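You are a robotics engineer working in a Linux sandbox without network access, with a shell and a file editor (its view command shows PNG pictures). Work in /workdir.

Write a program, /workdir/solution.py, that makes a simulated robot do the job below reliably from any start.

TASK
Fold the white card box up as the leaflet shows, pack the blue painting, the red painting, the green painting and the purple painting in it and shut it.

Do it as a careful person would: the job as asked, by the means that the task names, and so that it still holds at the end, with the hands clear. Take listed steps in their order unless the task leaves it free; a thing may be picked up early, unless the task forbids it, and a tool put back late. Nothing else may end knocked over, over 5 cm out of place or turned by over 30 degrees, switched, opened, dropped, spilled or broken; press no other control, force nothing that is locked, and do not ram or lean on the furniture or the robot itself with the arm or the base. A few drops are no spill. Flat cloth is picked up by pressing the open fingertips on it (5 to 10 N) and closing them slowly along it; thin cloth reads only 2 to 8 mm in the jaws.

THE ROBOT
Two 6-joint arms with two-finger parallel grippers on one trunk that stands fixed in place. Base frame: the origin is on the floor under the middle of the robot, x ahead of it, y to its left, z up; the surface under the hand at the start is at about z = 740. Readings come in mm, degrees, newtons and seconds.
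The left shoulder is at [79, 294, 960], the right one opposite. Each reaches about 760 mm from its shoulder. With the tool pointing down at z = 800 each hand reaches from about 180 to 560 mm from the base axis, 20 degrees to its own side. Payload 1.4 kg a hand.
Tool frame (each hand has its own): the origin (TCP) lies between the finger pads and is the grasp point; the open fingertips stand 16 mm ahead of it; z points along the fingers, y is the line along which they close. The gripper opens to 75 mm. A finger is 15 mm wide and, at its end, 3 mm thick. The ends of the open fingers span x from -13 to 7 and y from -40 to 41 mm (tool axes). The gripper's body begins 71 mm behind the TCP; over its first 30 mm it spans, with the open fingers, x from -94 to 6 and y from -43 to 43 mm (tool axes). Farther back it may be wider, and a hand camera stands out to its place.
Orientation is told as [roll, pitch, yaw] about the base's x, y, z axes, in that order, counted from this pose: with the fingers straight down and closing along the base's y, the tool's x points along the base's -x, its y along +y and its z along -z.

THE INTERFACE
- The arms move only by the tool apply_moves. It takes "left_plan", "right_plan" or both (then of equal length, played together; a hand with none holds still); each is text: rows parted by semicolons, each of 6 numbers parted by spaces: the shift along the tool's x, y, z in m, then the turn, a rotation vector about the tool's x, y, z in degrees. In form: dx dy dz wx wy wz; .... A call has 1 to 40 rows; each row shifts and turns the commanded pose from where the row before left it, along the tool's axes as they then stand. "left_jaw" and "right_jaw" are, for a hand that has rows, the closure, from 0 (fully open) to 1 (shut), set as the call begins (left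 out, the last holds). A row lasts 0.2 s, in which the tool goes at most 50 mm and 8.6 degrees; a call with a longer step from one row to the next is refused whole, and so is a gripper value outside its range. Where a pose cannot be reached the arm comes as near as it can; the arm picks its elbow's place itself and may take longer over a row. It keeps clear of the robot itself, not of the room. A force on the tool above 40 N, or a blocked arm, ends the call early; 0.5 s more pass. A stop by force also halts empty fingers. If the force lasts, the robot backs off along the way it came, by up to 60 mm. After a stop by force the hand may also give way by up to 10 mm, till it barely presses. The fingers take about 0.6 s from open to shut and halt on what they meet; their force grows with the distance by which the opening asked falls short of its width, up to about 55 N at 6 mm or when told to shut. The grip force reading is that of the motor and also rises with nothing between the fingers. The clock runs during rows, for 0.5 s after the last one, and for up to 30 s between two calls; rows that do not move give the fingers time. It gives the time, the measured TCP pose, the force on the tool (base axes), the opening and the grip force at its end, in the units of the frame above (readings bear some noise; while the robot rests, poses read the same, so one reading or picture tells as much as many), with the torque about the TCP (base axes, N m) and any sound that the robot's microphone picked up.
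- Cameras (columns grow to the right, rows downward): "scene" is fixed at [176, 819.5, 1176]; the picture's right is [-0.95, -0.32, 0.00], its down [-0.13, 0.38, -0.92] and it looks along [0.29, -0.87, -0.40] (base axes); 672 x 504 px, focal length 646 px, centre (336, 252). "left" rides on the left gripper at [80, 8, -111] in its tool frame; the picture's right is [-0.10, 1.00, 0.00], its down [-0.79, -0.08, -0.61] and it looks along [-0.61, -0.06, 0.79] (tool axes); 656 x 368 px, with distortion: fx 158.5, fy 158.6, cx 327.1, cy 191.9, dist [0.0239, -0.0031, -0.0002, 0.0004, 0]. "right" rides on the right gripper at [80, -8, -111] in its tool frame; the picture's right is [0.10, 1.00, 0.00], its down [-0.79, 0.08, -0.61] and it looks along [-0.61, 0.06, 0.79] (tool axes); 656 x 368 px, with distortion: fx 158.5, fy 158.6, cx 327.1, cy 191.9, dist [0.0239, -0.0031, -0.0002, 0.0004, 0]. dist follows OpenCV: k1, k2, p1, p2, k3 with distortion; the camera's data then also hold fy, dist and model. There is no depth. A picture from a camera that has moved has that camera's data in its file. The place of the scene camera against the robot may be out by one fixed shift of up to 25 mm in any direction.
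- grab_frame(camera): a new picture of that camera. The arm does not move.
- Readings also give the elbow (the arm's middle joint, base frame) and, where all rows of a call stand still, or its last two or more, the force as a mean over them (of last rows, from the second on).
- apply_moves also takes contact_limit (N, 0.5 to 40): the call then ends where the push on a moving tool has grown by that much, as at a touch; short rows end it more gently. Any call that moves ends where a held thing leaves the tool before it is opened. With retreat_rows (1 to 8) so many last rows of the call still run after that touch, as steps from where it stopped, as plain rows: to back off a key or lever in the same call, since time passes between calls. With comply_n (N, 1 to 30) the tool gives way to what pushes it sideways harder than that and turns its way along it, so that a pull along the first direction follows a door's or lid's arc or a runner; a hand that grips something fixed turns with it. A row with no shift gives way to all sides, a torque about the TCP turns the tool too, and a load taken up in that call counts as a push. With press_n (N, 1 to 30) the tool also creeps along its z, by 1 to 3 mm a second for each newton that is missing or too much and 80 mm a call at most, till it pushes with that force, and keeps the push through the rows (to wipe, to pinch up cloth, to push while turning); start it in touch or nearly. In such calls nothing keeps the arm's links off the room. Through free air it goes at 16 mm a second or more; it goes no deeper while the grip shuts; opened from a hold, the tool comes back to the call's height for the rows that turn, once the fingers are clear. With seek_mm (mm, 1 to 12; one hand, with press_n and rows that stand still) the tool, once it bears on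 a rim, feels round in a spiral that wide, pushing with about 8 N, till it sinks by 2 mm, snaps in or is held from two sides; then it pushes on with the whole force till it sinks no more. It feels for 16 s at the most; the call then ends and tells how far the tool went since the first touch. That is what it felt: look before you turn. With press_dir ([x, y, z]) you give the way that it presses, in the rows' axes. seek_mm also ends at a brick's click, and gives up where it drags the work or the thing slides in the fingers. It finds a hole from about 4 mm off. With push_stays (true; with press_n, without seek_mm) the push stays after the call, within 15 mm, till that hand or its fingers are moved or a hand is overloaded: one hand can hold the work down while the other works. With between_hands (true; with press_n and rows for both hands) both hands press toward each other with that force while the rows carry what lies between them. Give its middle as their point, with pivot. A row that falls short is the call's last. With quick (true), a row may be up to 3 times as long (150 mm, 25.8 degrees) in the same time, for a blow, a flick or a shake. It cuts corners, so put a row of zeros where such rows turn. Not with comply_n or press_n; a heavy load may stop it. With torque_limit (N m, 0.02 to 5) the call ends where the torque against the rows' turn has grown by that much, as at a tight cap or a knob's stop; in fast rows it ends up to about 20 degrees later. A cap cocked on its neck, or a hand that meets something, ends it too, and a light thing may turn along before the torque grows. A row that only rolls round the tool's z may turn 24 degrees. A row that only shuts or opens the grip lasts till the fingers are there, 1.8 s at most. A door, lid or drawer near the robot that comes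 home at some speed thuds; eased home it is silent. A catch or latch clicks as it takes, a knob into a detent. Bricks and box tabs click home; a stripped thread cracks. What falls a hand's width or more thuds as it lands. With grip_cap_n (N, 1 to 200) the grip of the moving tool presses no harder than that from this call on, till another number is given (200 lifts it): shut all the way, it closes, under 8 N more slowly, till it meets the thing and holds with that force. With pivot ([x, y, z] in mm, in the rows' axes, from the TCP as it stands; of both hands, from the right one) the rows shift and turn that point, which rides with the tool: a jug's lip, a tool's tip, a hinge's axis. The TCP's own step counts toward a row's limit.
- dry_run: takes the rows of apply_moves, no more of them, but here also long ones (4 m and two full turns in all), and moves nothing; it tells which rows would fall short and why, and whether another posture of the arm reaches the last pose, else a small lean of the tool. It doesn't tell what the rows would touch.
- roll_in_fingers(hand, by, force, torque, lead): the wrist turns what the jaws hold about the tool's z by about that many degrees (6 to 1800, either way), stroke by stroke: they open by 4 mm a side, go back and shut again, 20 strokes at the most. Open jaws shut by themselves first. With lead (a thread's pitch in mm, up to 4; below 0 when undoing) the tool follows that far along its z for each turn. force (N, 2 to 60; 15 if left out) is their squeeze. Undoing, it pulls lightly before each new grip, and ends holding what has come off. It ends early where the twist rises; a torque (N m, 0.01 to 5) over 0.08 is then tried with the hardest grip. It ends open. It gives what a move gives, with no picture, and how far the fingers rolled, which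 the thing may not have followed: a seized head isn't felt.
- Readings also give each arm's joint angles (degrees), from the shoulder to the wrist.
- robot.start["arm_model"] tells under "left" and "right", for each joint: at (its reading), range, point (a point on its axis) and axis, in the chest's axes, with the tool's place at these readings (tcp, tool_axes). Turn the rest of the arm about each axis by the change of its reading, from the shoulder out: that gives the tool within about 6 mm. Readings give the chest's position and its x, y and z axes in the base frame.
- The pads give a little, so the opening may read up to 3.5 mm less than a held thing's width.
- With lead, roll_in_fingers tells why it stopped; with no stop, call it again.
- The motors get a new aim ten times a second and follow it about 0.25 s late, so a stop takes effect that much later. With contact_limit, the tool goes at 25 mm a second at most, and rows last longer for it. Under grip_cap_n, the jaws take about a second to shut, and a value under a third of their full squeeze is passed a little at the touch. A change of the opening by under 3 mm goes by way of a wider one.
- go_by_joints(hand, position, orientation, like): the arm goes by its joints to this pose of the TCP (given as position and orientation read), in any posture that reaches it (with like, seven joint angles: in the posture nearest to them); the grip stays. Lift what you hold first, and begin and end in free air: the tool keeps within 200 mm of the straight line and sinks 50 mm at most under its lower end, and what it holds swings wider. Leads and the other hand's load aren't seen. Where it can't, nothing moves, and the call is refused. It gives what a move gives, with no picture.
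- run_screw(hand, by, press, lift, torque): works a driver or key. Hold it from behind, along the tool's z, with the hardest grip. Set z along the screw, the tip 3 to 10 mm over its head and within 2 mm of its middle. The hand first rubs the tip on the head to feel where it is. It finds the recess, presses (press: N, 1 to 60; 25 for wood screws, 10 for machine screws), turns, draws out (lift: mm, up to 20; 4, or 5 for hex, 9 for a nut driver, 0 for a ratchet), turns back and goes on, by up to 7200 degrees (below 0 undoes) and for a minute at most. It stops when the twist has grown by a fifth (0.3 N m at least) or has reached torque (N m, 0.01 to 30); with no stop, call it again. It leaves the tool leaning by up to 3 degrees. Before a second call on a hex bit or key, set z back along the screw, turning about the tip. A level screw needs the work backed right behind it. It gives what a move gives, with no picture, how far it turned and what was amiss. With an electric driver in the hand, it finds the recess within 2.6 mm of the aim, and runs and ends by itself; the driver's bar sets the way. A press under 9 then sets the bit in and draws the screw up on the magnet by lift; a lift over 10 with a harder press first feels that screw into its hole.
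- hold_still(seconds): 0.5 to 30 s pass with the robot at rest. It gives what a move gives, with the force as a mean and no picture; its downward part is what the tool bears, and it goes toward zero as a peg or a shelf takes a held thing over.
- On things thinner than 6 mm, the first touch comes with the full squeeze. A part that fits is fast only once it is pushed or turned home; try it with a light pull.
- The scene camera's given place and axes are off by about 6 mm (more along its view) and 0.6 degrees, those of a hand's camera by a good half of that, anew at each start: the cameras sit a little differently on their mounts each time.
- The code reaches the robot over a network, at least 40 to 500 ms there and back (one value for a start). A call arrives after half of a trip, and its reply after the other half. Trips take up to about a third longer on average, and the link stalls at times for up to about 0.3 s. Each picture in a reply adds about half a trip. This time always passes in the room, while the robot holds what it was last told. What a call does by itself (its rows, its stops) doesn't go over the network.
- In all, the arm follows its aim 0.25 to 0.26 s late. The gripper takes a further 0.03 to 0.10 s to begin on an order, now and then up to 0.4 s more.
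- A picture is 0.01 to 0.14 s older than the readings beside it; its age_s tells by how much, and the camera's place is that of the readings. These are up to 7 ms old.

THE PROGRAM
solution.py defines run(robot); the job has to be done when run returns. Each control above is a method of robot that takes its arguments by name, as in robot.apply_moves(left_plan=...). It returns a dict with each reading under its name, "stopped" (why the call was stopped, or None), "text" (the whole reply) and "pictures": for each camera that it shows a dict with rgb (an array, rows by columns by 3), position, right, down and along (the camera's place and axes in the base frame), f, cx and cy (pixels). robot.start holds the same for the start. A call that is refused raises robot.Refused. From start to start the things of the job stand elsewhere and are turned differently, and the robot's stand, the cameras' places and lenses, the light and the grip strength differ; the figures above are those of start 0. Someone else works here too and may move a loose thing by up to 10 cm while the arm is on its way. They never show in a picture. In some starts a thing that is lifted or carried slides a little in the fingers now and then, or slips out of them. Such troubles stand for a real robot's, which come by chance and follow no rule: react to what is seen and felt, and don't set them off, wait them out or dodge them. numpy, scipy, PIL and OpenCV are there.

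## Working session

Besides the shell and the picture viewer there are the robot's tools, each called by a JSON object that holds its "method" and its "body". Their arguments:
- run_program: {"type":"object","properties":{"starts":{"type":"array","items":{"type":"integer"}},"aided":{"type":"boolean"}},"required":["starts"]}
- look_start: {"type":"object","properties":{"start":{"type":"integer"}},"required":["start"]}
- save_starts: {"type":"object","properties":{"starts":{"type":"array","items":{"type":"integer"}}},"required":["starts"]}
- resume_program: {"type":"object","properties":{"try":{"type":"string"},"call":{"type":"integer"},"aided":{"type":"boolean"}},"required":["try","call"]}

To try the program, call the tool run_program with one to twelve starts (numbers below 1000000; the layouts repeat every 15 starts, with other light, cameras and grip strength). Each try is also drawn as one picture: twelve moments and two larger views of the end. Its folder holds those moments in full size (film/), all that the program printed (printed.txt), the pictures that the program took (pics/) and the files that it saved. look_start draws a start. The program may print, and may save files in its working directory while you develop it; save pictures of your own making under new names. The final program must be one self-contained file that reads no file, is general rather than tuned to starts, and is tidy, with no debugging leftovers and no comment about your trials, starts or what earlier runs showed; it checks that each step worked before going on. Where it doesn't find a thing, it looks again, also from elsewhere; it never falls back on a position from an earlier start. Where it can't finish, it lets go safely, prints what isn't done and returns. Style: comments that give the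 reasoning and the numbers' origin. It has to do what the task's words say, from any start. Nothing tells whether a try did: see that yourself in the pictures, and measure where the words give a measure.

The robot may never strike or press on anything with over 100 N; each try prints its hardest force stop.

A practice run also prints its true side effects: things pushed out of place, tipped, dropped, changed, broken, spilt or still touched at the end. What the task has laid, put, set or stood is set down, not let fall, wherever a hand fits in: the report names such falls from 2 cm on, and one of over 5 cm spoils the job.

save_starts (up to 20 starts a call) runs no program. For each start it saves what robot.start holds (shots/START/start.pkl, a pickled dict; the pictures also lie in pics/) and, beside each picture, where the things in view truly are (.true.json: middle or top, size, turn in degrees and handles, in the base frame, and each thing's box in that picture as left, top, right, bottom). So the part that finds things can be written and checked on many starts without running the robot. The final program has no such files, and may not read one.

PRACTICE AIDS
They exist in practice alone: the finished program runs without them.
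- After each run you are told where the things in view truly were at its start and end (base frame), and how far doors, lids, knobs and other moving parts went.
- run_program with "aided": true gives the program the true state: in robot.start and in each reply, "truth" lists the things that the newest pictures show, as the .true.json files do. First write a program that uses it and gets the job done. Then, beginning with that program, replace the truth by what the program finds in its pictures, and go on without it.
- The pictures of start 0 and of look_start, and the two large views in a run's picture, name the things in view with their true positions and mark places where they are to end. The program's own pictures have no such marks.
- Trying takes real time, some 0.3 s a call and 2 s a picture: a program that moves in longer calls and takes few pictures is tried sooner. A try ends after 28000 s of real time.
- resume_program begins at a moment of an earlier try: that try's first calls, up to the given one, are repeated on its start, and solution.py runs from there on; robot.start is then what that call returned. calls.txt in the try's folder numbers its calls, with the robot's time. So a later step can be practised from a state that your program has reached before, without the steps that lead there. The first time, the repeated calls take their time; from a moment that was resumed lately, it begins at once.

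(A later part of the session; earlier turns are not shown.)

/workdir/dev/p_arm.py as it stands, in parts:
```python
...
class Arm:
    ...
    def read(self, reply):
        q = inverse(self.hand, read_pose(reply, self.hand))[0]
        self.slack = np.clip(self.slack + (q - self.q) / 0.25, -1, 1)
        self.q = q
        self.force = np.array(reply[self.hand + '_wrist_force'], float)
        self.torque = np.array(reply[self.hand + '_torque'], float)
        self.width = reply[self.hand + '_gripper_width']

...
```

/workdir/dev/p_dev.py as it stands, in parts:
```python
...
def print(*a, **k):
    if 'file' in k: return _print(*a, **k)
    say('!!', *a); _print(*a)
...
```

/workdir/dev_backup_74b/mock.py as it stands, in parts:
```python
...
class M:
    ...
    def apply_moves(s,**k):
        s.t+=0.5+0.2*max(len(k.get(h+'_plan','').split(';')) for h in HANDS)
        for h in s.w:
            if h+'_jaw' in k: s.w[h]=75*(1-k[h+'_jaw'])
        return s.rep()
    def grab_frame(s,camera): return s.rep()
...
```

{"method": "resume_program", "body": {"try": "074_start48", "call": 361, "aided": true}}

```text
start 48: the program ran to its end; ended at 692 s after 3 calls; force stops 0; side effects: art box is still touched; art box inner is still touched; picture: runs/077_start48/film.png
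truly, at the start (base frame, mm): white card box middle [447.0, 105.0, 741.0], turned -101.0 degrees; blue painting middle [394.0, 340.0, 748.0], turned -95.0 degrees; white card box inside top [449.0, 105.0, 743.0], turned -101.0 degrees; red painting middle [424.0, -153.0, 748.0], turned 87.0 degrees; green painting middle [486.0, 383.0, 748.0], turned 168.0 degrees; purple painting middle [565.0, -125.0, 748.0], turned -82.0 degrees; white card box right front ear middle [334.0, 12.0, 741.0], turned to -0.0 degrees (shut 90.0, open 0.0); gold roller middle [376.0, 679.0, 761.0], turned 37.0 degrees; white card box right side middle [426.0, -6.0, 741.0], turned to 0.0 degrees (shut 90.0, open 0.0); white card box inner wall middle [309.0, 131.0, 741.0], turned to 0.0 degrees (shut 90.0, open 0.0); white card box wall top middle [333.0, 127.0, 741.0], turned to -0.0 degrees (shut 90.0, open 0.0); white card box front wall middle [358.0, 122.0, 741.0], turned to -0.0 degrees (shut 90.0, open 0.0); silver roller middle [441.0, 690.0, 761.0], turned 8.0 degrees; roller rest middle [446.0, 690.0, 746.0], turned -90.0 degrees; white card box right back ear middle [514.0, -23.0, 741.0], turned to 0.0 degrees (shut 90.0, open 0.0); hand wheel middle [514.0, 690.0, 769.0], turned 180.0 degrees
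truly, at the end (base frame, mm): white card box middle [377.0, -44.0, 741.0], turned 5.0 degrees; blue painting middle [335.0, 344.0, 748.0], turned 180.0 degrees; white card box inside top [377.0, -42.0, 743.0], turned 5.0 degrees; purple painting middle [444.0, -346.0, 748.0], turned 0.0 degrees; white card box wall top middle [383.0, -108.0, 785.0], turned to 82.6 degrees (shut 90.0, open 0.0); white card box inner wall middle [381.0, -84.0, 784.0], turned to 8.7 degrees (shut 90.0, open 0.0); white card box front wall middle [383.0, -112.0, 763.0], turned to 91.0 degrees (shut 90.0, open 0.0); white card box back wall middle [370.0, 47.0, 742.0], turned to 0.3 degrees (shut 90.0, open 0.0); white card box left front ear middle [317.0, -109.0, 764.0], turned to 101.3 degrees (shut 90.0, open 0.0); white card box left back ear middle [305.0, 17.0, 764.0], turned to 89.4 degrees (shut 90.0, open 0.0); white card box right back ear middle [440.0, 28.0, 764.0], turned to 89.1 degrees (shut 90.0, open 0.0); white card box left side middle [286.0, -51.0, 763.0], turned to 88.2 degrees (shut 90.0, open 0.0); white card box right side middle [469.0, -36.0, 763.0], turned to 88.1 degrees (shut 90.0, open 0.0); white card box lid middle [363.0, 132.0, 742.0], turned to -0.1 degrees (shut 90.0, open 0.0); white card box left lid wing middle [260.0, 126.0, 742.0], turned to 1.1 degrees (shut 90.0, open 0.0); white card box right lid wing middle [466.0, 143.0, 742.0], turned to 1.0 degrees (shut 90.0, open 0.0)
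truly, parts that move: white card box right front ear turns from 90 (shut) to 0 (open) degrees: -0 at the start, -0 to 99.7 on the way, 99.7 at the end; white card box right side turns from 90 (shut) to 0 (open) degrees: 0 at the start, 0 to 88.1 on the way, 88.1 at the end; white card box inner wall turns from 90 (shut) to 0 (open) degrees: 0 at the start, 0 to 8.7 on the way, 8.7 at the end; white card box wall top turns from 90 (shut) to 0 (open) degrees: -0 at the start, -0 to 82.6 on the way, 82.6 at the end; white card box front wall turns from 90 (shut) to 0 (open) degrees: -0 at the start, -0 to 91 on the way, 91 at the end; white card box right back ear turns from 90 (shut) to 0 (open) degrees: 0 at the start, 0 to 89.1 on the way, 89.1 at the end; white card box back wall turns from 90 (shut) to 0 (open) degrees: 0.3 at the start, 0.3 to 0.3 on the way, 0.3 at the end; white card box left back ear turns from 90 (shut) to 0 (open) degrees: 89.4 at the start, 89.4 to 89.4 on the way, 89.4 at the end
time_s: 691.2
left_position: [371.2, 19.1, 753.0]
left_orientation: [-13.8, 13.8, 54.3]
left_wrist_force: [-1.1, 1.5, 19.0]
left_torque: [0.0, -0.14, 0.04]
left_gripper_width: 0.0
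left_finger_force: 38.7
left_joint angles: [30.4, 41.0, 0.0, 110.8, 15.2, 75.3, 88.1]
left_elbow: [227.1, 202.0, 1159.0]
right_position: [375.6, -105.7, 789.6]
right_orientation: [21.1, 1.4, 3.5]
right_wrist_force: [-2.6, -2.3, 3.9]
right_torque: [0.14, 0.0, 0.03]
right_gripper_width: 48.5
right_finger_force: 0.1
right_joint angles: [20.5, 38.1, 0.0, 102.3, 34.5, 69.5, 18.2]
right_elbow: [230.8, -235.9, 1168.0]
left joints allow a turn about the tool's z of: [210.0, -30.0]
right joints allow a turn about the tool's z of: [100.0, -140.0]
chest position: [-0.4, -0.0, 960.0]
chest axes: [[1.0, 0.0, 0.0003], [0.0, 1.0, 0.0], [-0.0003, 0.0, 1.0]]
box [377.0, -44.0, 741.0] y5.0 t0.0, wall top=82.6, inner wall=8.7, front wall=91.0, back wall=0.3, left front ear=101.3, left back ear=89.4, right back ear=89.1, left side=88.2, right side=88.1, lid=-0.1, left lid wing=1.1, right lid wing=1.0
```

```bash
cd /workdir/dev; for s in 57 58 60; do echo "--- $s"; awk '/== .*roll_front/{p=1} /== DONE lock/{p=0} p' ../runs/075_start$s/log.txt | head -22 | cut -c1-200; done
```

```text
--- 57
== #373 t694 cpu40 roll_front
#374 roll_front r[-10 -172 73] e[-2 1 -1] F[-2 0 0] w48 
#375 roll_front r[-9 -172 29] e[-1 1 -1] F[1 0 0] w48 
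#376 roll_front r[-9 -122 52] e[-1 4 2] F[-1 -1 -1] w48 front=40 top=57
#377 roll_front r[-8 -94 56] e[1 6 0] F[1 -3 0] w48 front=62 top=63 inner=3
#378 roll_front r[-8 -69 53] e[0 7 -1] F[0 -2 2] w48 earR=88 front=79 top=65 earL=88
#379 roll_front r[-7 -60 46] e[1 4 -5] F[1 -2 1] w48 earR=93 front=86 top=71 inner=5 earL=91
#380 roll_front r[-8 -54 37] e[0 3 -6] F[-1 -2 3] w48 earR=99 sideR=88 front=91 top=81 inner=8 sideL=88 earL=98
#381 roll_front r[-8 -51 32] e[0 2 -3] F[-1 -1 5] w40 earR=98 sideR=90 top=90 inner=12 sideL=90
#382 roll_front r[-8 -52 33] e[0 3 8] F[-1 -3 5] w32 earR=94 top=98 inner=14 earL=94
#383 roll_front r[-7 -59 33] e[1 3 11] F[2 -1 14] w13 earR=92 top=97 inner=58 earL=92
#384 roll_front r[-9 -54 5] e[-1 4 0] F[0 0 4] w29 earR=90 front=88 inner=54 earL=90
#385 roll_front r[-9 -63 5] e[-1 2 -1] F[2 1 -3] w8 sideR=89 front=90 top=71 inner=109
#386 roll_front r[-9 -64 13] e[-1 2 -3] F[1 2 -7] w10 back=4 box(396 -47 746 y6 t3)
#387 roll_front r[-7 -63 3] e[0 3 0] F[1 1 18] w9 top=80 inner=101 back=0 box(396 -47 741 y6 t0)
#388 roll_front r[-9 -63 15] e[-1 3 -4] F[1 2 -8] w11 inner=100 back=5 box(396 -47 747 y6 t5)
 TEXT #388 ['heard: click, click']
#389 roll_front r[-7 -63 3] e[1 2 -1] F[0 1 19] w9 top=80 sideL=89 back=0 box(396 -47 741 y6 t0)
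#390 roll_front r[-9 -63 3] e[-2 1 1] F[-1 -1 0] w9 
#391 roll_front r[-7 -60 6] e[1 3 3] F[0 0 -1] w22 inner=99
#392 roll_front r[-9 -61 60] e[-1 2 0] F[-1 0 0] w22 
#393 roll_front r[-8 -60 43] e[-1 1 -4] F[1 1 28] w2 top=91 inner=88
--- 58
== #348 t638 cpu41 roll_front
#349 roll_front r[-8 -174 70] e[0 0 -2] F[-1 0 0] w48 
#350 roll_front r[-9 -174 28] e[-1 0 1] F[0 0 1] w48 
#351 roll_front r[-10 -123 52] e[-2 3 2] F[0 -1 -1] w48 front=38 top=58
#352 roll_front r[-8 -93 58] e[0 7 2] F[-3 -1 1] w48 front=61 top=63 inner=3
#353 roll_front r[-8 -70 53] e[0 6 -2] F[-1 -2 1] w48 sideR=82 earR=87 front=78 top=69 earL=88
#354 roll_front r[-8 -60 46] e[0 4 -4] F[0 -2 2] w48 sideR=84 earR=97 front=86 top=72 earL=93 inner=5
#355 roll_front r[-8 -54 38] e[0 3 -5] F[-1 -3 4] w48 sideR=88 earR=102 front=91 top=81 sideL=88 earL=99 inner=8
#356 roll_front r[-8 -53 29] e[0 0 -6] F[0 -1 6] w40 sideR=92 earR=96 top=97 sideL=92 earL=96 inner=13
#357 roll_front r[-8 -53 32] e[0 0 0] F[0 0 2] w32 earR=95 back=0 earL=95 inner=17
 TEXT #357 ['stopped in row 6 (right hand): the held thing left the tool; the commanded pose is now the measured one']
#358 roll_front r[-9 -52 31] e[-1 2 6] F[-1 -4 8] w32 top=99 inner=20
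#359 roll_front r[-9 -59 29] e[-1 2 7] F[-1 -4 16] w15 sideR=90 earR=90 top=95 sideL=90 earL=90 inner=62
#360 roll_front r[-7 -54 3] e[0 4 -2] F[1 -2 9] w29 front=90 top=97 inner=54
#361 roll_front r[-8 -62 3] e[1 2 -3] F[3 -1 -1] w8 sideR=88 top=70 inner=110
#362 roll_front r[-8 -63 10] e[0 2 -6] F[1 1 -7] w10 back=3 box(385 -48 745 y4 t3)
#363 roll_front r[-7 -64 4] e[1 1 1] F[0 0 22] w9 top=76 back=0 inner=104 box(385 -48 741 y4 t0)
#364 roll_front r[-8 -64 11] e[0 2 -7] F[0 1 -7] w10 back=4 box(385 -48 746 y4 t4)
#365 roll_front r[-7 -65 4] e[1 1 0] F[-1 -1 23] w9 top=80 back=0 inner=100 box(385 -48 741 y4 t0)
 TEXT #365 ['heard: click, click']
#366 roll_front r[-7 -64 3] e[0 2 0] F[-3 -2 0] w9 
#367 roll_front r[-6 -62 3] e[2 3 -1] F[0 1 -1] w22 inner=99
--- 60
== #324 t715 cpu36 roll_front
#325 roll_front r[-9 -174 73] e[-1 -1 -1] F[-2 0 1] w48 
#326 roll_front r[-9 -174 28] e[-1 -1 -1] F[0 -1 0] w48 
#327 roll_front r[-10 -121 51] e[-2 4 1] F[0 -1 -1] w48 top=58 front=40
#328 roll_front r[-9 -93 57] e[0 7 1] F[1 -1 -1] w48 inner=3 top=63 front=63
#329 roll_front r[-8 -69 54] e[0 8 -1] F[-1 -2 1] w48 inner=4 top=68 front=78 earR=88
#330 roll_front r[-7 -58 47] e[0 6 -4] F[0 -1 3] w48 earL=96 inner=5 top=70 front=87 earR=94
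#331 roll_front r[-8 -53 38] e[1 5 -5] F[-1 -2 4] w48 earL=99 inner=7 top=81 front=91 earR=99 sideL=87 sideR=88
#332 roll_front r[-7 -50 31] e[0 3 -4] F[-1 -2 5] w40 earL=98 inner=12 top=93 earR=97 sideL=91 sideR=91
#333 roll_front r[-7 -52 32] e[0 0 0] F[2 1 3] w35 earL=94 inner=14 top=97 earR=94 box(391 -50 741 y4 t0)
 TEXT #333 ['stopped in row 4 (right hand): the held thing left the tool; the commanded pose is now the measured one']
#334 roll_front r[-8 -50 31] e[0 4 6] F[-3 -3 7] w32 earL=93 inner=18 top=99 earR=93
#335 roll_front r[-8 -59 32] e[1 3 9] F[2 -2 16] w13 earL=90 inner=64 top=95 front=89 earR=90 sideL=90 sideR=90
#336 roll_front r[-5 -53 2] e[2 5 -3] F[-1 -1 6] w29 inner=56 top=96
#337 roll_front r[-6 -61 2] e[3 3 -3] F[3 2 -1] w8 inner=110 top=70 front=90 sideL=88
#338 roll_front r[-6 -62 10] e[3 4 -6] F[-1 4 -8] w10 back=3 box(391 -49 745 y4 t3)
#339 roll_front r[-4 -62 3] e[4 4 0] F[-1 1 20] w9 inner=106 top=74 back=0 box(391 -49 741 y4 t0)
#340 roll_front r[-6 -62 11] e[3 4 -8] F[0 3 -8] w10 back=4 box(391 -49 746 y4 t4)
#341 roll_front r[-5 -62 3] e[3 4 0] F[-1 1 19] w9 inner=102 top=79 back=0 box(390 -49 741 y4 t0)
#342 roll_front r[-5 -62 15] e[3 5 -6] F[3 4 -8] w11 inner=101 back=6 box(390 -49 748 y4 t6)
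#343 roll_front r[-5 -62 4] e[3 3 0] F[-2 0 20] w9 top=80 back=0 box(390 -49 741 y4 t0)
 TEXT #343 ['heard: click, click']
```

{"method": "resume_program", "body": {"try": "074_start48", "call": 364, "aided": true}}

```text
start 48: the program ran to its end; ended at 697 s after 3 calls; force stops 0; side effects: art box is still touched; art box front is still touched; art box inner is still touched; picture: runs/078_start48/film.png
truly, at the start (base frame, mm): white card box middle [447.0, 105.0, 741.0], turned -101.0 degrees; blue painting middle [394.0, 340.0, 748.0], turned -95.0 degrees; white card box inside top [449.0, 105.0, 743.0], turned -101.0 degrees; red painting middle [424.0, -153.0, 748.0], turned 87.0 degrees; green painting middle [486.0, 383.0, 748.0], turned 168.0 degrees; purple painting middle [565.0, -125.0, 748.0], turned -82.0 degrees; white card box right front ear middle [334.0, 12.0, 741.0], turned to -0.0 degrees (shut 90.0, open 0.0); gold roller middle [376.0, 679.0, 761.0], turned 37.0 degrees; white card box right side middle [426.0, -6.0, 741.0], turned to 0.0 degrees (shut 90.0, open 0.0); white card box inner wall middle [309.0, 131.0, 741.0], turned to 0.0 degrees (shut 90.0, open 0.0); white card box wall top middle [333.0, 127.0, 741.0], turned to -0.0 degrees (shut 90.0, open 0.0); white card box front wall middle [358.0, 122.0, 741.0], turned to -0.0 degrees (shut 90.0, open 0.0); silver roller middle [441.0, 690.0, 761.0], turned 8.0 degrees; roller rest middle [446.0, 690.0, 746.0], turned -90.0 degrees; white card box right back ear middle [514.0, -23.0, 741.0], turned to 0.0 degrees (shut 90.0, open 0.0); hand wheel middle [514.0, 690.0, 769.0], turned 180.0 degrees
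truly, at the end (base frame, mm): white card box middle [377.0, -43.0, 741.0], turned 5.0 degrees; blue painting middle [335.0, 344.0, 748.0], turned 180.0 degrees; white card box inside top [377.0, -41.0, 743.0], turned 5.0 degrees; red painting middle [336.0, -344.0, 748.0], turned 0.0 degrees; purple painting middle [444.0, -346.0, 748.0], turned 0.0 degrees; white card box wall top middle [383.0, -108.0, 784.0], turned to 99.0 degrees (shut 90.0, open 0.0); white card box inner wall middle [381.0, -87.0, 771.0], turned to 24.5 degrees (shut 90.0, open 0.0); white card box front wall middle [383.0, -112.0, 763.0], turned to 90.7 degrees (shut 90.0, open 0.0); white card box back wall middle [370.0, 47.0, 741.0], turned to 0.2 degrees (shut 90.0, open 0.0); white card box left back ear middle [306.0, 17.0, 762.0], turned to 89.4 degrees (shut 90.0, open 0.0); white card box right back ear middle [438.0, 28.0, 762.0], turned to 89.1 degrees (shut 90.0, open 0.0); white card box left side middle [287.0, -50.0, 763.0], turned to 91.8 degrees (shut 90.0, open 0.0); white card box right side middle [468.0, -36.0, 763.0], turned to 91.7 degrees (shut 90.0, open 0.0); white card box lid middle [363.0, 133.0, 742.0], turned to -0.0 degrees (shut 90.0, open 0.0); white card box left lid wing middle [260.0, 127.0, 742.0], turned to 1.1 degrees (shut 90.0, open 0.0); white card box right lid wing middle [466.0, 144.0, 742.0], turned to 1.0 degrees (shut 90.0, open 0.0)
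truly, parts that move: white card box right front ear turns from 90 (shut) to 0 (open) degrees: -0 at the start, -0 to 99.7 on the way, 93.3 at the end; white card box right side turns from 90 (shut) to 0 (open) degrees: 0 at the start, 0 to 91.7 on the way, 91.7 at the end; white card box inner wall turns from 90 (shut) to 0 (open) degrees: 0 at the start, 0 to 24.5 on the way, 24.5 at the end; white card box wall top turns from 90 (shut) to 0 (open) degrees: -0 at the start, -0 to 99 on the way, 99 at the end; white card box front wall turns from 90 (shut) to 0 (open) degrees: -0 at the start, -0 to 91 on the way, 90.7 at the end; white card box right back ear turns from 90 (shut) to 0 (open) degrees: 0 at the start, 0 to 89.1 on the way, 89.1 at the end; white card box back wall turns from 90 (shut) to 0 (open) degrees: 0.3 at the start, 0 to 0.3 on the way, 0.2 at the end; white card box left front ear turns from 90 (shut) to 0 (open) degrees: 101.3 at the start, 93.2 to 101.3 on the way, 93.2 at the end
time_s: 696.5
left_position: [368.9, 19.7, 751.5]
left_orientation: [-14.5, 14.0, 54.1]
left_wrist_force: [-1.0, 1.7, 22.0]
left_torque: [-0.06, -0.17, 0.04]
left_gripper_width: 0.0
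left_finger_force: 38.8
left_joint angles: [30.4, 40.7, 0.0, 112.2, 13.5, 75.1, 88.1]
left_elbow: [226.1, 203.0, 1160.0]
right_position: [374.7, -98.0, 783.4]
right_orientation: [0.5, 0.8, 3.3]
right_wrist_force: [-2.6, -4.1, 6.3]
right_torque: [0.1, 0.0, 0.01]
right_gripper_width: 31.9
right_finger_force: 2.3
right_joint angles: [29.4, 42.8, 0.0, 92.2, 45.5, 89.1, 26.1]
right_elbow: [233.8, -201.9, 1154.0]
left joints allow a turn about the tool's z of: [210.0, -30.0]
right joints allow a turn about the tool's z of: [90.0, -150.0]
chest position: [-0.4, -0.0, 960.0]
chest axes: [[1.0, 0.0, 0.0004], [0.0, 1.0, 0.0], [-0.0004, 0.0, 1.0]]
box [377.0, -43.0, 741.0] y5.0 t0.0, wall top=99.0, inner wall=24.5, front wall=90.7, back wall=0.2, left back ear=89.4, right back ear=89.1, left side=91.8, right side=91.7, lid=-0.0, left lid wing=1.1, right lid wing=1.0
```

{"method": "resume_program", "body": {"try": "074_start48", "call": 366, "aided": true}}

```text
start 48: the program ran to its end; ended at 702 s after 3 calls; force stops 0; side effects: art box is still touched; art box front is still touched; art box roll is still touched; art box inner is still touched; picture: runs/079_start48/film.png
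truly, at the start (base frame, mm): white card box middle [447.0, 105.0, 741.0], turned -101.0 degrees; blue painting middle [394.0, 340.0, 748.0], turned -95.0 degrees; white card box inside top [449.0, 105.0, 743.0], turned -101.0 degrees; red painting middle [424.0, -153.0, 748.0], turned 87.0 degrees; green painting middle [486.0, 383.0, 748.0], turned 168.0 degrees; purple painting middle [565.0, -125.0, 748.0], turned -82.0 degrees; white card box right front ear middle [334.0, 12.0, 741.0], turned to -0.0 degrees (shut 90.0, open 0.0); gold roller middle [376.0, 679.0, 761.0], turned 37.0 degrees; white card box right side middle [426.0, -6.0, 741.0], turned to 0.0 degrees (shut 90.0, open 0.0); white card box inner wall middle [309.0, 131.0, 741.0], turned to 0.0 degrees (shut 90.0, open 0.0); white card box wall top middle [333.0, 127.0, 741.0], turned to -0.0 degrees (shut 90.0, open 0.0); white card box front wall middle [358.0, 122.0, 741.0], turned to -0.0 degrees (shut 90.0, open 0.0); silver roller middle [441.0, 690.0, 761.0], turned 8.0 degrees; roller rest middle [446.0, 690.0, 746.0], turned -90.0 degrees; white card box right back ear middle [514.0, -23.0, 741.0], turned to 0.0 degrees (shut 90.0, open 0.0); hand wheel middle [514.0, 690.0, 769.0], turned 180.0 degrees
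truly, at the end (base frame, mm): white card box middle [377.0, -43.0, 741.0], turned 5.0 degrees; blue painting middle [335.0, 344.0, 748.0], turned 180.0 degrees; white card box inside top [377.0, -41.0, 743.0], turned 5.0 degrees; red painting middle [336.0, -344.0, 748.0], turned 0.0 degrees; green painting middle [486.0, 383.0, 748.0], turned 168.0 degrees; purple painting middle [444.0, -346.0, 748.0], turned 0.0 degrees; white card box front wall middle [383.0, -114.0, 763.0], turned to 84.2 degrees (shut 90.0, open 0.0); white card box inner wall middle [382.0, -97.0, 783.0], turned to 117.1 degrees (shut 90.0, open 0.0); white card box wall top middle [383.0, -117.0, 788.0], turned to -0.2 degrees (shut 90.0, open 0.0); white card box back wall middle [370.0, 47.0, 741.0], turned to 0.2 degrees (shut 90.0, open 0.0); white card box left front ear middle [316.0, -115.0, 765.0], turned to 88.7 degrees (shut 90.0, open 0.0); white card box left back ear middle [303.0, 17.0, 765.0], turned to 89.4 degrees (shut 90.0, open 0.0); white card box right back ear middle [439.0, 28.0, 763.0], turned to 89.1 degrees (shut 90.0, open 0.0); white card box left side middle [284.0, -51.0, 763.0], turned to 84.5 degrees (shut 90.0, open 0.0); white card box right side middle [469.0, -36.0, 763.0], turned to 89.5 degrees (shut 90.0, open 0.0); white card box lid middle [363.0, 133.0, 742.0], turned to -0.0 degrees (shut 90.0, open 0.0)
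truly, parts that move: white card box right front ear turns from 90 (shut) to 0 (open) degrees: -0 at the start, -0 to 99.7 on the way, 89.2 at the end; white card box right side turns from 90 (shut) to 0 (open) degrees: 0 at the start, 0 to 91.7 on the way, 89.5 at the end; white card box inner wall turns from 90 (shut) to 0 (open) degrees: 0 at the start, 0 to 117.1 on the way, 117.1 at the end; white card box wall top turns from 90 (shut) to 0 (open) degrees: -0 at the start, -0.2 to 99 on the way, -0.2 at the end; white card box front wall turns from 90 (shut) to 0 (open) degrees: -0 at the start, -0 to 91 on the way, 84.2 at the end; white card box right back ear turns from 90 (shut) to 0 (open) degrees: 0 at the start, 0 to 89.1 on the way, 89.1 at the end; white card box back wall turns from 90 (shut) to 0 (open) degrees: 0.3 at the start, 0 to 0.3 on the way, 0.2 at the end; white card box left front ear turns from 90 (shut) to 0 (open) degrees: 101.3 at the start, 88.7 to 101.3 on the way, 88.7 at the end
time_s: 700.9
left_position: [369.6, 21.4, 751.1]
left_orientation: [-14.2, 13.7, 54.4]
left_wrist_force: [-1.3, 1.0, 22.1]
left_torque: [-0.07, -0.18, 0.05]
left_gripper_width: 0.0
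left_finger_force: 38.7
left_joint angles: [30.3, 40.7, 0.0, 112.1, 13.9, 75.4, 88.0]
left_elbow: [226.1, 203.0, 1160.0]
right_position: [376.5, -98.5, 757.4]
right_orientation: [0.6, 0.5, 3.1]
right_wrist_force: [-2.9, -2.2, 6.2]
right_torque: [0.3, -0.08, 0.03]
right_gripper_width: 35.7
right_finger_force: 54.9
right_joint angles: [29.2, 45.9, 0.0, 93.3, 41.0, 89.3, 26.1]
right_elbow: [242.8, -197.9, 1144.0]
left joints allow a turn about the tool's z of: [210.0, -30.0]
right joints allow a turn about the tool's z of: [90.0, -150.0]
chest position: [-0.4, -0.0, 960.0]
chest axes: [[1.0, 0.0, 0.0004], [0.0, 1.0, 0.0], [-0.0004, 0.0, 1.0]]
box [377.0, -43.0, 741.0] y5.0 t0.0, front wall=84.2, inner wall=117.1, wall top=-0.1, back wall=0.2, left front ear=88.7, left back ear=89.4, right back ear=89.1, left side=84.5, right side=89.5, lid=-0.0
```

{"method": "resume_program", "body": {"try": "074_start48", "call": 365, "aided": true}}

```text
start 48: the program ran to its end; ended at 699 s after 3 calls; force stops 0; side effects: art box is still touched; art box front is still touched; art box inner is still touched; picture: runs/080_start48/film.png
truly, at the start (base frame, mm): white card box middle [447.0, 105.0, 741.0], turned -101.0 degrees; blue painting middle [394.0, 340.0, 748.0], turned -95.0 degrees; white card box inside top [449.0, 105.0, 743.0], turned -101.0 degrees; red painting middle [424.0, -153.0, 748.0], turned 87.0 degrees; green painting middle [486.0, 383.0, 748.0], turned 168.0 degrees; purple painting middle [565.0, -125.0, 748.0], turned -82.0 degrees; white card box right front ear middle [334.0, 12.0, 741.0], turned to -0.0 degrees (shut 90.0, open 0.0); gold roller middle [376.0, 679.0, 761.0], turned 37.0 degrees; white card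 box right side middle [426.0, -6.0, 741.0], turned to 0.0 degrees (shut 90.0, open 0.0); white card box inner wall middle [309.0, 131.0, 741.0], turned to 0.0 degrees (shut 90.0, open 0.0); white card box wall top middle [333.0, 127.0, 741.0], turned to -0.0 degrees (shut 90.0, open 0.0); white card box front wall middle [358.0, 122.0, 741.0], turned to -0.0 degrees (shut 90.0, open 0.0); silver roller middle [441.0, 690.0, 761.0], turned 8.0 degrees; roller rest middle [446.0, 690.0, 746.0], turned -90.0 degrees; white card box right back ear middle [514.0, -23.0, 741.0], turned to 0.0 degrees (shut 90.0, open 0.0); hand wheel middle [514.0, 690.0, 769.0], turned 180.0 degrees
truly, at the end (base frame, mm): white card box middle [377.0, -43.0, 741.0], turned 5.0 degrees; blue painting middle [335.0, 344.0, 748.0], turned 180.0 degrees; white card box inside top [377.0, -41.0, 743.0], turned 5.0 degrees; red painting middle [336.0, -344.0, 748.0], turned 0.0 degrees; purple painting middle [444.0, -346.0, 748.0], turned 0.0 degrees; white card box wall top middle [383.0, -109.0, 785.0], turned to 89.1 degrees (shut 90.0, open 0.0); white card box inner wall middle [382.0, -98.0, 765.0], turned to 70.4 degrees (shut 90.0, open 0.0); white card box front wall middle [383.0, -112.0, 763.0], turned to 89.9 degrees (shut 90.0, open 0.0); white card box back wall middle [370.0, 47.0, 741.0], turned to 0.2 degrees (shut 90.0, open 0.0); white card box left front ear middle [318.0, -114.0, 763.0], turned to 89.6 degrees (shut 90.0, open 0.0); white card box left back ear middle [305.0, 17.0, 763.0], turned to 89.4 degrees (shut 90.0, open 0.0); white card box right back ear middle [439.0, 28.0, 763.0], turned to 89.1 degrees (shut 90.0, open 0.0); white card box left side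 middle [286.0, -50.0, 763.0], turned to 89.1 degrees (shut 90.0, open 0.0); white card box right side middle [469.0, -36.0, 763.0], turned to 90.3 degrees (shut 90.0, open 0.0); white card box lid middle [363.0, 133.0, 742.0], turned to -0.0 degrees (shut 90.0, open 0.0); white card box left lid wing middle [260.0, 127.0, 742.0], turned to 1.1 degrees (shut 90.0, open 0.0)
truly, parts that move: white card box right front ear turns from 90 (shut) to 0 (open) degrees: -0 at the start, -0 to 99.7 on the way, 89.6 at the end; white card box right side turns from 90 (shut) to 0 (open) degrees: 0 at the start, 0 to 91.7 on the way, 90.3 at the end; white card box inner wall turns from 90 (shut) to 0 (open) degrees: 0 at the start, 0 to 70.4 on the way, 70.4 at the end; white card box wall top turns from 90 (shut) to 0 (open) degrees: -0 at the start, -0 to 99 on the way, 89.1 at the end; white card box front wall turns from 90 (shut) to 0 (open) degrees: -0 at the start, -0 to 91 on the way, 89.9 at the end; white card box right back ear turns from 90 (shut) to 0 (open) degrees: 0 at the start, 0 to 89.1 on the way, 89.1 at the end; white card box back wall turns from 90 (shut) to 0 (open) degrees: 0.3 at the start, 0 to 0.3 on the way, 0.2 at the end; white card box left front ear turns from 90 (shut) to 0 (open) degrees: 101.3 at the start, 89.6 to 101.3 on the way, 89.6 at the end
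time_s: 698.3
left_position: [368.4, 20.0, 751.0]
left_orientation: [-14.4, 13.8, 54.1]
left_wrist_force: [-1.0, 2.5, 22.9]
left_mean force: [-1.14, 1.69, 23.16]
left_torque: [-0.09, -0.16, 0.01]
left_gripper_width: 0.0
left_finger_force: 39.0
left_joint angles: [30.5, 40.7, 0.0, 112.3, 13.6, 75.4, 88.1]
left_elbow: [226.0, 202.0, 1159.9]
right_position: [375.7, -107.0, 782.6]
right_orientation: [0.1, 1.4, 3.1]
right_wrist_force: [0.6, -2.7, 15.9]
right_mean force: [0.33, -3.05, 16.1]
right_torque: [0.38, -0.27, -0.07]
right_gripper_width: 14.6
right_finger_force: 57.2
right_joint angles: [28.3, 42.8, 0.0, 92.5, 46.0, 89.3, 25.1]
right_elbow: [235.9, -206.0, 1153.8]
left joints allow a turn about the tool's z of: [210.0, -30.0]
right joints allow a turn about the tool's z of: [90.0, -150.0]
chest position: [-0.6, -0.0, 960.0]
chest axes: [[1.0, 0.0, 0.0006], [0.0, 1.0, 0.0], [-0.0006, 0.
box [377.0, -43.0, 741.0] y5.0 t0.0, wall top=89.1, inner wall=70.3, front wall=89.9, back wall=0.2, left front ear=89.6, left back ear=89.4, right back ear=89.1, left side=89.1, right side=90.3, lid=-0.0, left lid wing=1.1
```

```bash
cd /workdir/runs; ls 078_start48/pics 079_start48/pics 080_start48/pics; python3 - <<'E'
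import cv2,glob,numpy as np
ims=[]
for r in ('078','080','079'):
    fs=sorted(glob.glob('/workdir/runs/%s_start48/pics/*.png'%r))
    row=[]
    for f in fs:
        if 'left' in f or 'right' in f:
            row.append(f)
    row=row[-2:]
    ims.append(np.hstack([cv2.imread(f) for f in row]))
cv2.imwrite('/tmp/a.png',np.vstack(ims))
E
```

```text
078_start48/pics:
417_left.json
417_left.png
418_right.json
418_right.png
419_scene.json
419_scene.png

079_start48/pics:
420_left.json
420_left.png
421_right.json
421_right.png
422_scene.json
422_scene.png

080_start48/pics:
418_left.json
418_left.png
419_right.json
419_right.png
420_scene.json
420_scene.png
```

View /tmp/a.png

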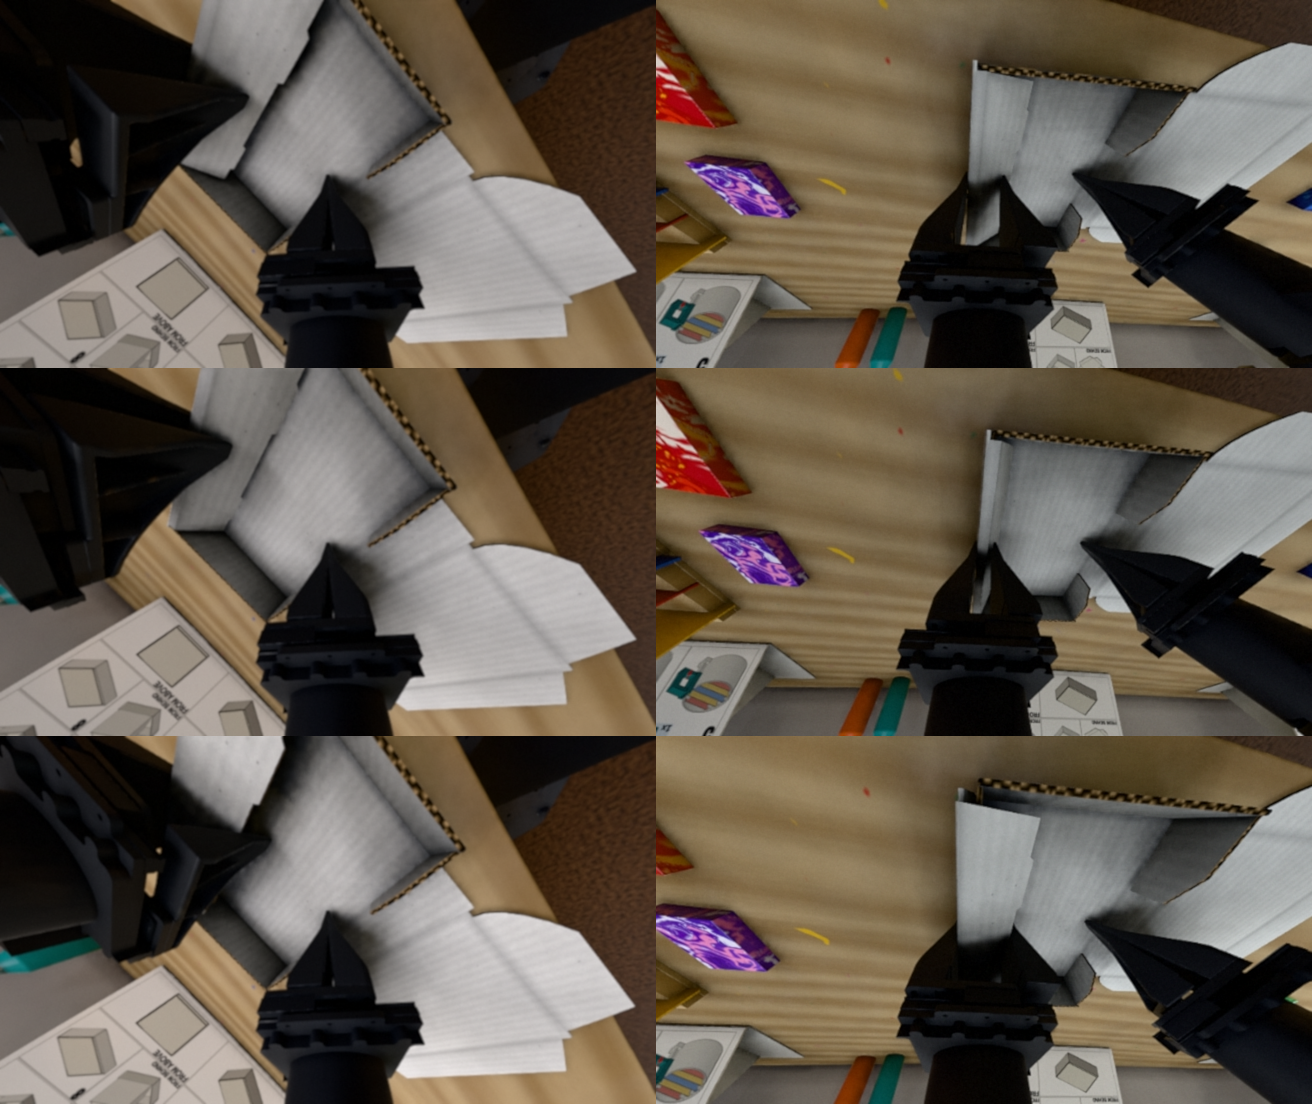

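```bash
cd /workdir && cat > solution.py <<'E'
def run(robot):
    def show(r):
        t = robot.grab_frame(camera='right')
        out = ['%s=%.0f' % (t['name'][15:], t['now']) for t in t.get('truth', []) if 'now' in t and t['name'][15:] in ('wall top', 'inner wall', 'front wall')]
        print(r['time_s'], r['right_position'], r['right_orientation'], r['right_wrist_force'], r['right_gripper_width'], r['right_finger_force'], r['stopped'], out)
    r = robot.apply_moves(right_plan='0 0 0.0015 0 0 0', right_jaw=1-29/75); show(r)
    for k in range(4):
        r = robot.apply_moves(right_plan='0 0 0.0035 0 0 0'); show(r)
E
```

```text
(no output)
```

{"method": "resume_program", "body": {"try": "074_start48", "call": 365, "aided": true}}

```text
start 48: the program ran to its end; ended at 704 s after 10 calls; force stops 0; side effects: art box is still touched; art box front is still touched; art box inner is still touched; picture: runs/081_start48/film.png
truly, at the start (base frame, mm): white card box middle [447.0, 105.0, 741.0], turned -101.0 degrees; blue painting middle [394.0, 340.0, 748.0], turned -95.0 degrees; white card box inside top [449.0, 105.0, 743.0], turned -101.0 degrees; red painting middle [424.0, -153.0, 748.0], turned 87.0 degrees; green painting middle [486.0, 383.0, 748.0], turned 168.0 degrees; purple painting middle [565.0, -125.0, 748.0], turned -82.0 degrees; white card box right front ear middle [334.0, 12.0, 741.0], turned to -0.0 degrees (shut 90.0, open 0.0); gold roller middle [376.0, 679.0, 761.0], turned 37.0 degrees; white card box right side middle [426.0, -6.0, 741.0], turned to 0.0 degrees (shut 90.0, open 0.0); white card box inner wall middle [309.0, 131.0, 741.0], turned to 0.0 degrees (shut 90.0, open 0.0); white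 card box wall top middle [333.0, 127.0, 741.0], turned to -0.0 degrees (shut 90.0, open 0.0); white card box front wall middle [358.0, 122.0, 741.0], turned to -0.0 degrees (shut 90.0, open 0.0); silver roller middle [441.0, 690.0, 761.0], turned 8.0 degrees; roller rest middle [446.0, 690.0, 746.0], turned -90.0 degrees; white card box right back ear middle [514.0, -23.0, 741.0], turned to 0.0 degrees (shut 90.0, open 0.0); hand wheel middle [514.0, 690.0, 769.0], turned 180.0 degrees
truly, at the end (base frame, mm): white card box middle [378.0, -43.0, 741.0], turned 5.0 degrees; blue painting middle [335.0, 344.0, 748.0], turned 180.0 degrees; white card box inside top [377.0, -41.0, 743.0], turned 5.0 degrees; red painting middle [336.0, -344.0, 748.0], turned 0.0 degrees; purple painting middle [444.0, -346.0, 748.0], turned 0.0 degrees; white card box inner wall middle [382.0, -96.0, 766.0], turned to 58.4 degrees (shut 90.0, open 0.0); white card box front wall middle [383.0, -113.0, 763.0], turned to 88.2 degrees (shut 90.0, open 0.0); white card box wall top middle [383.0, -110.0, 784.0], turned to 93.2 degrees (shut 90.0, open 0.0); white card box back wall middle [370.0, 47.0, 741.0], turned to 0.2 degrees (shut 90.0, open 0.0); white card box left front ear middle [318.0, -114.0, 763.0], turned to 89.5 degrees (shut 90.0, open 0.0); white card box left back ear middle [305.0, 17.0, 763.0], turned to 89.4 degrees (shut 90.0, open 0.0); white card box right front ear middle [447.0, -104.0, 763.0], turned to 89.5 degrees (shut 90.0, open 0.0); white card box right back ear middle [439.0, 28.0, 763.0], turned to 89.1 degrees (shut 90.0, open 0.0); white card box left side middle [286.0, -50.0, 763.0], turned to 89.4 degrees (shut 90.0, open 0.0); white card box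 right side middle [469.0, -36.0, 763.0], turned to 90.1 degrees (shut 90.0, open 0.0); white card box lid middle [363.0, 133.0, 742.0], turned to -0.0 degrees (shut 90.0, open 0.0)
truly, parts that move: white card box right front ear turns from 90 (shut) to 0 (open) degrees: -0 at the start, -0 to 99.7 on the way, 89.5 at the end; white card box right side turns from 90 (shut) to 0 (open) degrees: 0 at the start, 0 to 91.7 on the way, 90.1 at the end; white card box inner wall turns from 90 (shut) to 0 (open) degrees: 0 at the start, 0 to 69.9 on the way, 58.4 at the end; white card box wall top turns from 90 (shut) to 0 (open) degrees: -0 at the start, -0 to 99 on the way, 93.2 at the end; white card box front wall turns from 90 (shut) to 0 (open) degrees: -0 at the start, -0 to 91 on the way, 88.2 at the end; white card box right back ear turns from 90 (shut) to 0 (open) degrees: 0 at the start, 0 to 89.1 on the way, 89.1 at the end; white card box back wall turns from 90 (shut) to 0 (open) degrees: 0.3 at the start, 0 to 0.3 on the way, 0.2 at the end; white card box left front ear turns from 90 (shut) to 0 (open) degrees: 101.3 at the start, 89.5 to 101.3 on the way, 89.5 at the end
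699.7 [375.9, -101.6, 758.2] [1.5, 0.9, 3.2] [-0.2, 0.1, 1.6] 29.1 1.7 None ['inner wall=59', 'front wall=88', 'wall top=93']
700.7 [375.8, -101.5, 757.6] [1.5, 0.9, 3.2] [-1.4, -0.6, 3.3] 29.1 0.7 None ['inner wall=58', 'front wall=88', 'wall top=93']
701.8 [375.8, -101.5, 757.4] [1.5, 0.9, 3.2] [-1.1, -1.1, 5.5] 29.1 1.2 None ['inner wall=58', 'front wall=88', 'wall top=93']
702.8 [375.7, -101.4, 757.2] [1.5, 0.9, 3.2] [0.0, -1.3, 7.1] 29.1 1.1 None ['inner wall=58', 'front wall=88', 'wall top=93']
703.9 [376.0, -101.3, 757.1] [1.5, 0.9, 3.2] [-0.4, -2.1, 8.2] 29.1 1.7 None ['inner wall=58', 'front wall=88', 'wall top=93']
```

```bash
cd /workdir/runs; python3 - <<'E'
import glob,re
for d in sorted(glob.glob('07[235]_start*')):
    try: L=open(d+'/log.txt').read().split('\n')
    except: continue
    T={int(l.split()[0]):float(l.split()[1]) for l in open(d+'/calls.txt') if l[0].isdigit()}
    rows=[l for l in L if re.match(r'#\d+ roll_front',l)]
    for i,l in enumerate(rows):
        m=re.search(r' w(\d+)',l)
        if m and i and 27<=int(m.group(1))<=38 and re.search(r' w1[1-7]\b',rows[i-1]):
            n=int(l.split()[0][1:])
            print(d, 'dt %.1f %.1f'%(T[n-1]-T[n-2],T[n]-T[n-1]), rows[i-1].split('roll_front')[1][:90],'|',l.split('roll_front')[1][:80]); break
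E
```

```text
072_start15 dt 1.8 2.1  r[-8 -57 27] e[1 4 5] F[0 -4 15] w15 earL=90 sideR=89 inner=71 earR=90 sideL=89 top=89 |  r[-8 -53 3] e[-1 5 -2] F[-2 -3 7] w29 inner=59 top=93 front=88
072_start17 dt 1.9 2.0  r[-8 -59 31] e[1 2 9] F[2 -2 15] w14 earL=90 earR=90 front=89 top=97 inner=60 |  r[-8 -54 5] e[0 3 0] F[0 -1 5] w29 front=88 inner=55
072_start19 dt 1.9 2.3  r[-11 -59 34] e[-2 3 12] F[1 -3 16] w13 earL=90 sideL=90 inner=61 top=96 front=89 earR=90 |  r[-9 -53 3] e[-1 5 -2] F[-2 -1 7] w29 inner=55
072_start21 dt 2.1 2.4  r[-9 -59 31] e[0 2 9] F[2 -2 18] w13 earR=90 inner=61 top=95 earL=90 |  r[-9 -54 2] e[-1 4 -3] F[0 -2 7] w29 inner=55 top=97
072_start22 dt 2.1 2.4  r[-6 -60 33] e[3 1 11] F[2 -2 15] w12 earR=90 inner=60 top=96 earL=90 |  r[-7 -53 5] e[0 4 0] F[1 0 4] w32 inner=51 top=95 front=88
072_start24 dt 2.1 2.2  r[-6 -60 31] e[2 2 8] F[1 -3 15] w14 sideR=90 inner=67 earR=90 top=92 front=90 earL=90 si |  r[-5 -54 3] e[2 3 -2] F[0 -1 6] w29 inner=55 top=96 front=88
072_start25 dt 1.9 2.6  r[-8 -61 31] e[-1 2 9] F[1 -2 14] w13 earR=90 sideR=90 top=96 inner=60 earL=90 |  r[-8 -55 2] e[-1 3 -3] F[-1 -1 5] w30 front=89 top=95 inner=56
072_start26 dt 2.0 2.0  r[-4 -60 33] e[4 1 11] F[2 -2 16] w12 earR=90 earL=90 top=96 inner=60 |  r[-7 -55 3] e[1 3 -2] F[0 -1 3] w29 front=89 inner=55
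072_start28 dt 2.1 2.2  r[-11 -59 22] e[-2 2 0] F[-1 -4 11] w14 inner=89 top=76 earR=90 |  r[-9 -55 2] e[-1 3 -3] F[-1 -2 6] w29 inner=68 top=83 front=88
072_start29 dt 1.8 2.0  r[-8 -59 32] e[0 3 9] F[1 -3 17] w14 earR=90 front=90 top=97 inner=59 earL=90 |  r[-9 -54 2] e[-1 4 -3] F[-1 -1 5] w29 sideR=90 front=89 inner=54
073_start30 dt 2.0 2.3  r[-9 -58 33] e[-1 3 11] F[2 -2 17] w14 earR=90 earL=90 inner=60 top=97 |  r[-7 -53 3] e[1 4 -2] F[0 -1 5] w29 sideR=90 inner=55 front=88 sideL=90
073_start31 dt 1.9 2.1  r[-6 -60 34] e[2 2 12] F[1 -4 16] w13 earR=90 earL=90 inner=64 top=94 front=89 |  r[-6 -55 3] e[1 4 -2] F[0 -2 6] w29 inner=55 top=96 front=88
073_start32 dt 1.9 2.5  r[-8 -59 32] e[1 2 10] F[0 -4 16] w14 earR=90 top=97 earL=91 inner=59 |  r[-8 -56 2] e[-1 2 -3] F[1 -2 6] w29 earR=90 sideR=90 front=88 top=94 earL=90 s
073_start33 dt 2.0 2.7  r[-8 -59 30] e[1 2 8] F[0 -3 17] w14 earR=90 inner=69 top=90 front=90 earL=90 sideL=90 |  r[-8 -56 3] e[-1 2 -2] F[0 -2 8] w28 sideR=90 inner=58 top=96 front=88
073_start35 dt 1.8 2.1  r[-7 -62 29] e[0 1 7] F[2 -2 16] w14 sideR=90 sideL=90 earR=90 front=89 top=95 inner=62 e |  r[-7 -56 2] e[-2 2 -3] F[-1 -1 6] w29 front=88 top=97 inner=55
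073_start36 dt 1.9 2.2  r[-8 -60 31] e[0 2 9] F[-1 -3 14] w14 earR=90 inner=61 top=96 front=90 earL=90 sideR=90 s |  r[-7 -54 2] e[0 3 -3] F[0 -1 6] w29 inner=55 top=97 front=89
073_start37 dt 2.1 2.2  r[-6 -59 33] e[2 2 11] F[1 -3 15] w13 earR=90 earL=90 inner=59 sideL=90 |  r[-7 -54 5] e[0 4 0] F[0 0 4] w29 inner=55 front=89
073_start38 dt 2.1 2.9  r[-7 -59 31] e[2 3 9] F[1 -3 16] w13 earR=90 earL=90 inner=59 top=96 |  r[-7 -53 2] e[0 5 -3] F[0 -2 6] w32 inner=52 front=88
073_start39 dt 1.9 2.2  r[-8 -60 35] e[1 1 13] F[0 -1 17] w13 earR=91 inner=58 earL=91 |  r[-10 -56 3] e[-3 2 -2] F[0 -1 7] w29 earR=90 sideR=90 inner=55 front=88 earL=9
073_start41 dt 2.1 2.7  r[-8 -61 29] e[1 1 6] F[0 -2 16] w14 earL=90 top=92 front=89 inner=67 sideR=89 earR=90 |  r[-9 -60 2] e[-2 -2 -3] F[1 -3 9] w29 
073_start43 dt 1.9 2.0  r[-6 -60 34] e[2 2 12] F[1 -2 16] w12 earR=90 front=89 top=97 inner=60 earL=90 |  r[-5 -54 3] e[2 4 -2] F[0 0 4] w29 front=88 inner=55
073_start44 dt 1.8 2.5  r[-11 -60 32] e[-2 1 10] F[0 -3 16] w13 earL=90 top=96 front=89 inner=60 earR=90 |  r[-11 -53 2] e[-4 4 -3] F[1 -2 9] w31 top=88 front=88 sideL=89 sideR=89
075_start48 dt 1.9 2.1  r[-7 -60 32] e[2 2 10] F[2 -3 14] w14 earR=90 inner=59 top=97 front=90 earL=90 |  r[-7 -55 6] e[0 3 1] F[1 -1 4] w29 earR=90 inner=54 front=89 earL=90
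075_start50 dt 1.9 2.1  r[-10 -59 31] e[-2 3 9] F[1 -2 18] w14 earR=90 top=96 inner=59 earL=90 |  r[-9 -54 2] e[-2 4 -2] F[1 -2 5] w29 sideR=90 front=90 inner=54
075_start53 dt 1.9 2.0  r[-9 -59 31] e[0 2 9] F[2 -3 18] w14 earL=90 earR=90 inner=58 top=97 |  r[-7 -54 2] e[0 3 -3] F[1 -1 7] w29 inner=55 front=88
075_start54 dt 1.9 2.1  r[-6 -60 34] e[3 1 12] F[1 -2 16] w13 inner=60 top=96 sideR=90 earR=90 earL=90 sideL=90 |  r[-7 -55 3] e[0 3 -2] F[0 -1 4] w29 inner=54 front=89
075_start57 dt 1.9 2.1  r[-7 -59 33] e[1 3 11] F[2 -1 14] w13 earR=92 top=97 inner=58 earL=92 |  r[-9 -54 5] e[-1 4 0] F[0 0 4] w29 earR=90 front=88 inner=54 earL=90
075_start58 dt 1.8 2.0  r[-9 -59 29] e[-1 2 7] F[-1 -4 16] w15 sideR=90 earR=90 top=95 sideL=90 earL=90 inner=62 |  r[-7 -54 3] e[0 4 -2] F[1 -2 9] w29 front=90 top=97 inner=54
075_start59 dt 1.8 2.0  r[-9 -60 33] e[0 2 11] F[1 -2 16] w13 earR=90 earL=90 top=97 inner=59 front=90 |  r[-9 -54 2] e[-1 3 -3] F[-1 -1 5] w30 sideR=90 inner=54
075_start60 dt 2.2 2.9  r[-8 -59 32] e[1 3 9] F[2 -2 16] w13 earL=90 inner=64 top=95 front=89 earR=90 sideL=90 si |  r[-5 -53 2] e[2 5 -3] F[-1 -1 6] w29 inner=56 top=96
075_start61 dt 1.8 2.0  r[-7 -59 36] e[2 2 13] F[0 -4 15] w12 earL=90 inner=59 top=97 front=90 earR=90 |  r[-8 -54 3] e[0 4 -2] F[-1 0 4] w29 inner=55 sideL=90 front=88 sideR=90
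075_start62 dt 1.9 2.0  r[-9 -60 33] e[-1 2 11] F[0 -3 17] w13 earL=90 front=89 top=94 inner=63 earR=90 |  r[-9 -55 2] e[-2 3 -3] F[0 -2 6] w29 front=88 top=96 inner=55
075_start63 dt 1.9 2.0  r[-8 -61 29] e[1 1 7] F[2 -4 16] w14 earL=90 sideL=89 front=89 top=89 inner=72 sideR=89 e |  r[-9 -55 2] e[-1 3 -3] F[-1 -1 7] w29 top=94 inner=58
075_start64 dt 2.2 2.3  r[-9 -59 32] e[0 3 10] F[1 -2 18] w13 earR=90 front=89 top=97 inner=60 earL=90 |  r[-7 -53 3] e[0 5 -2] F[-1 -1 7] w29 inner=54 sideL=90
```

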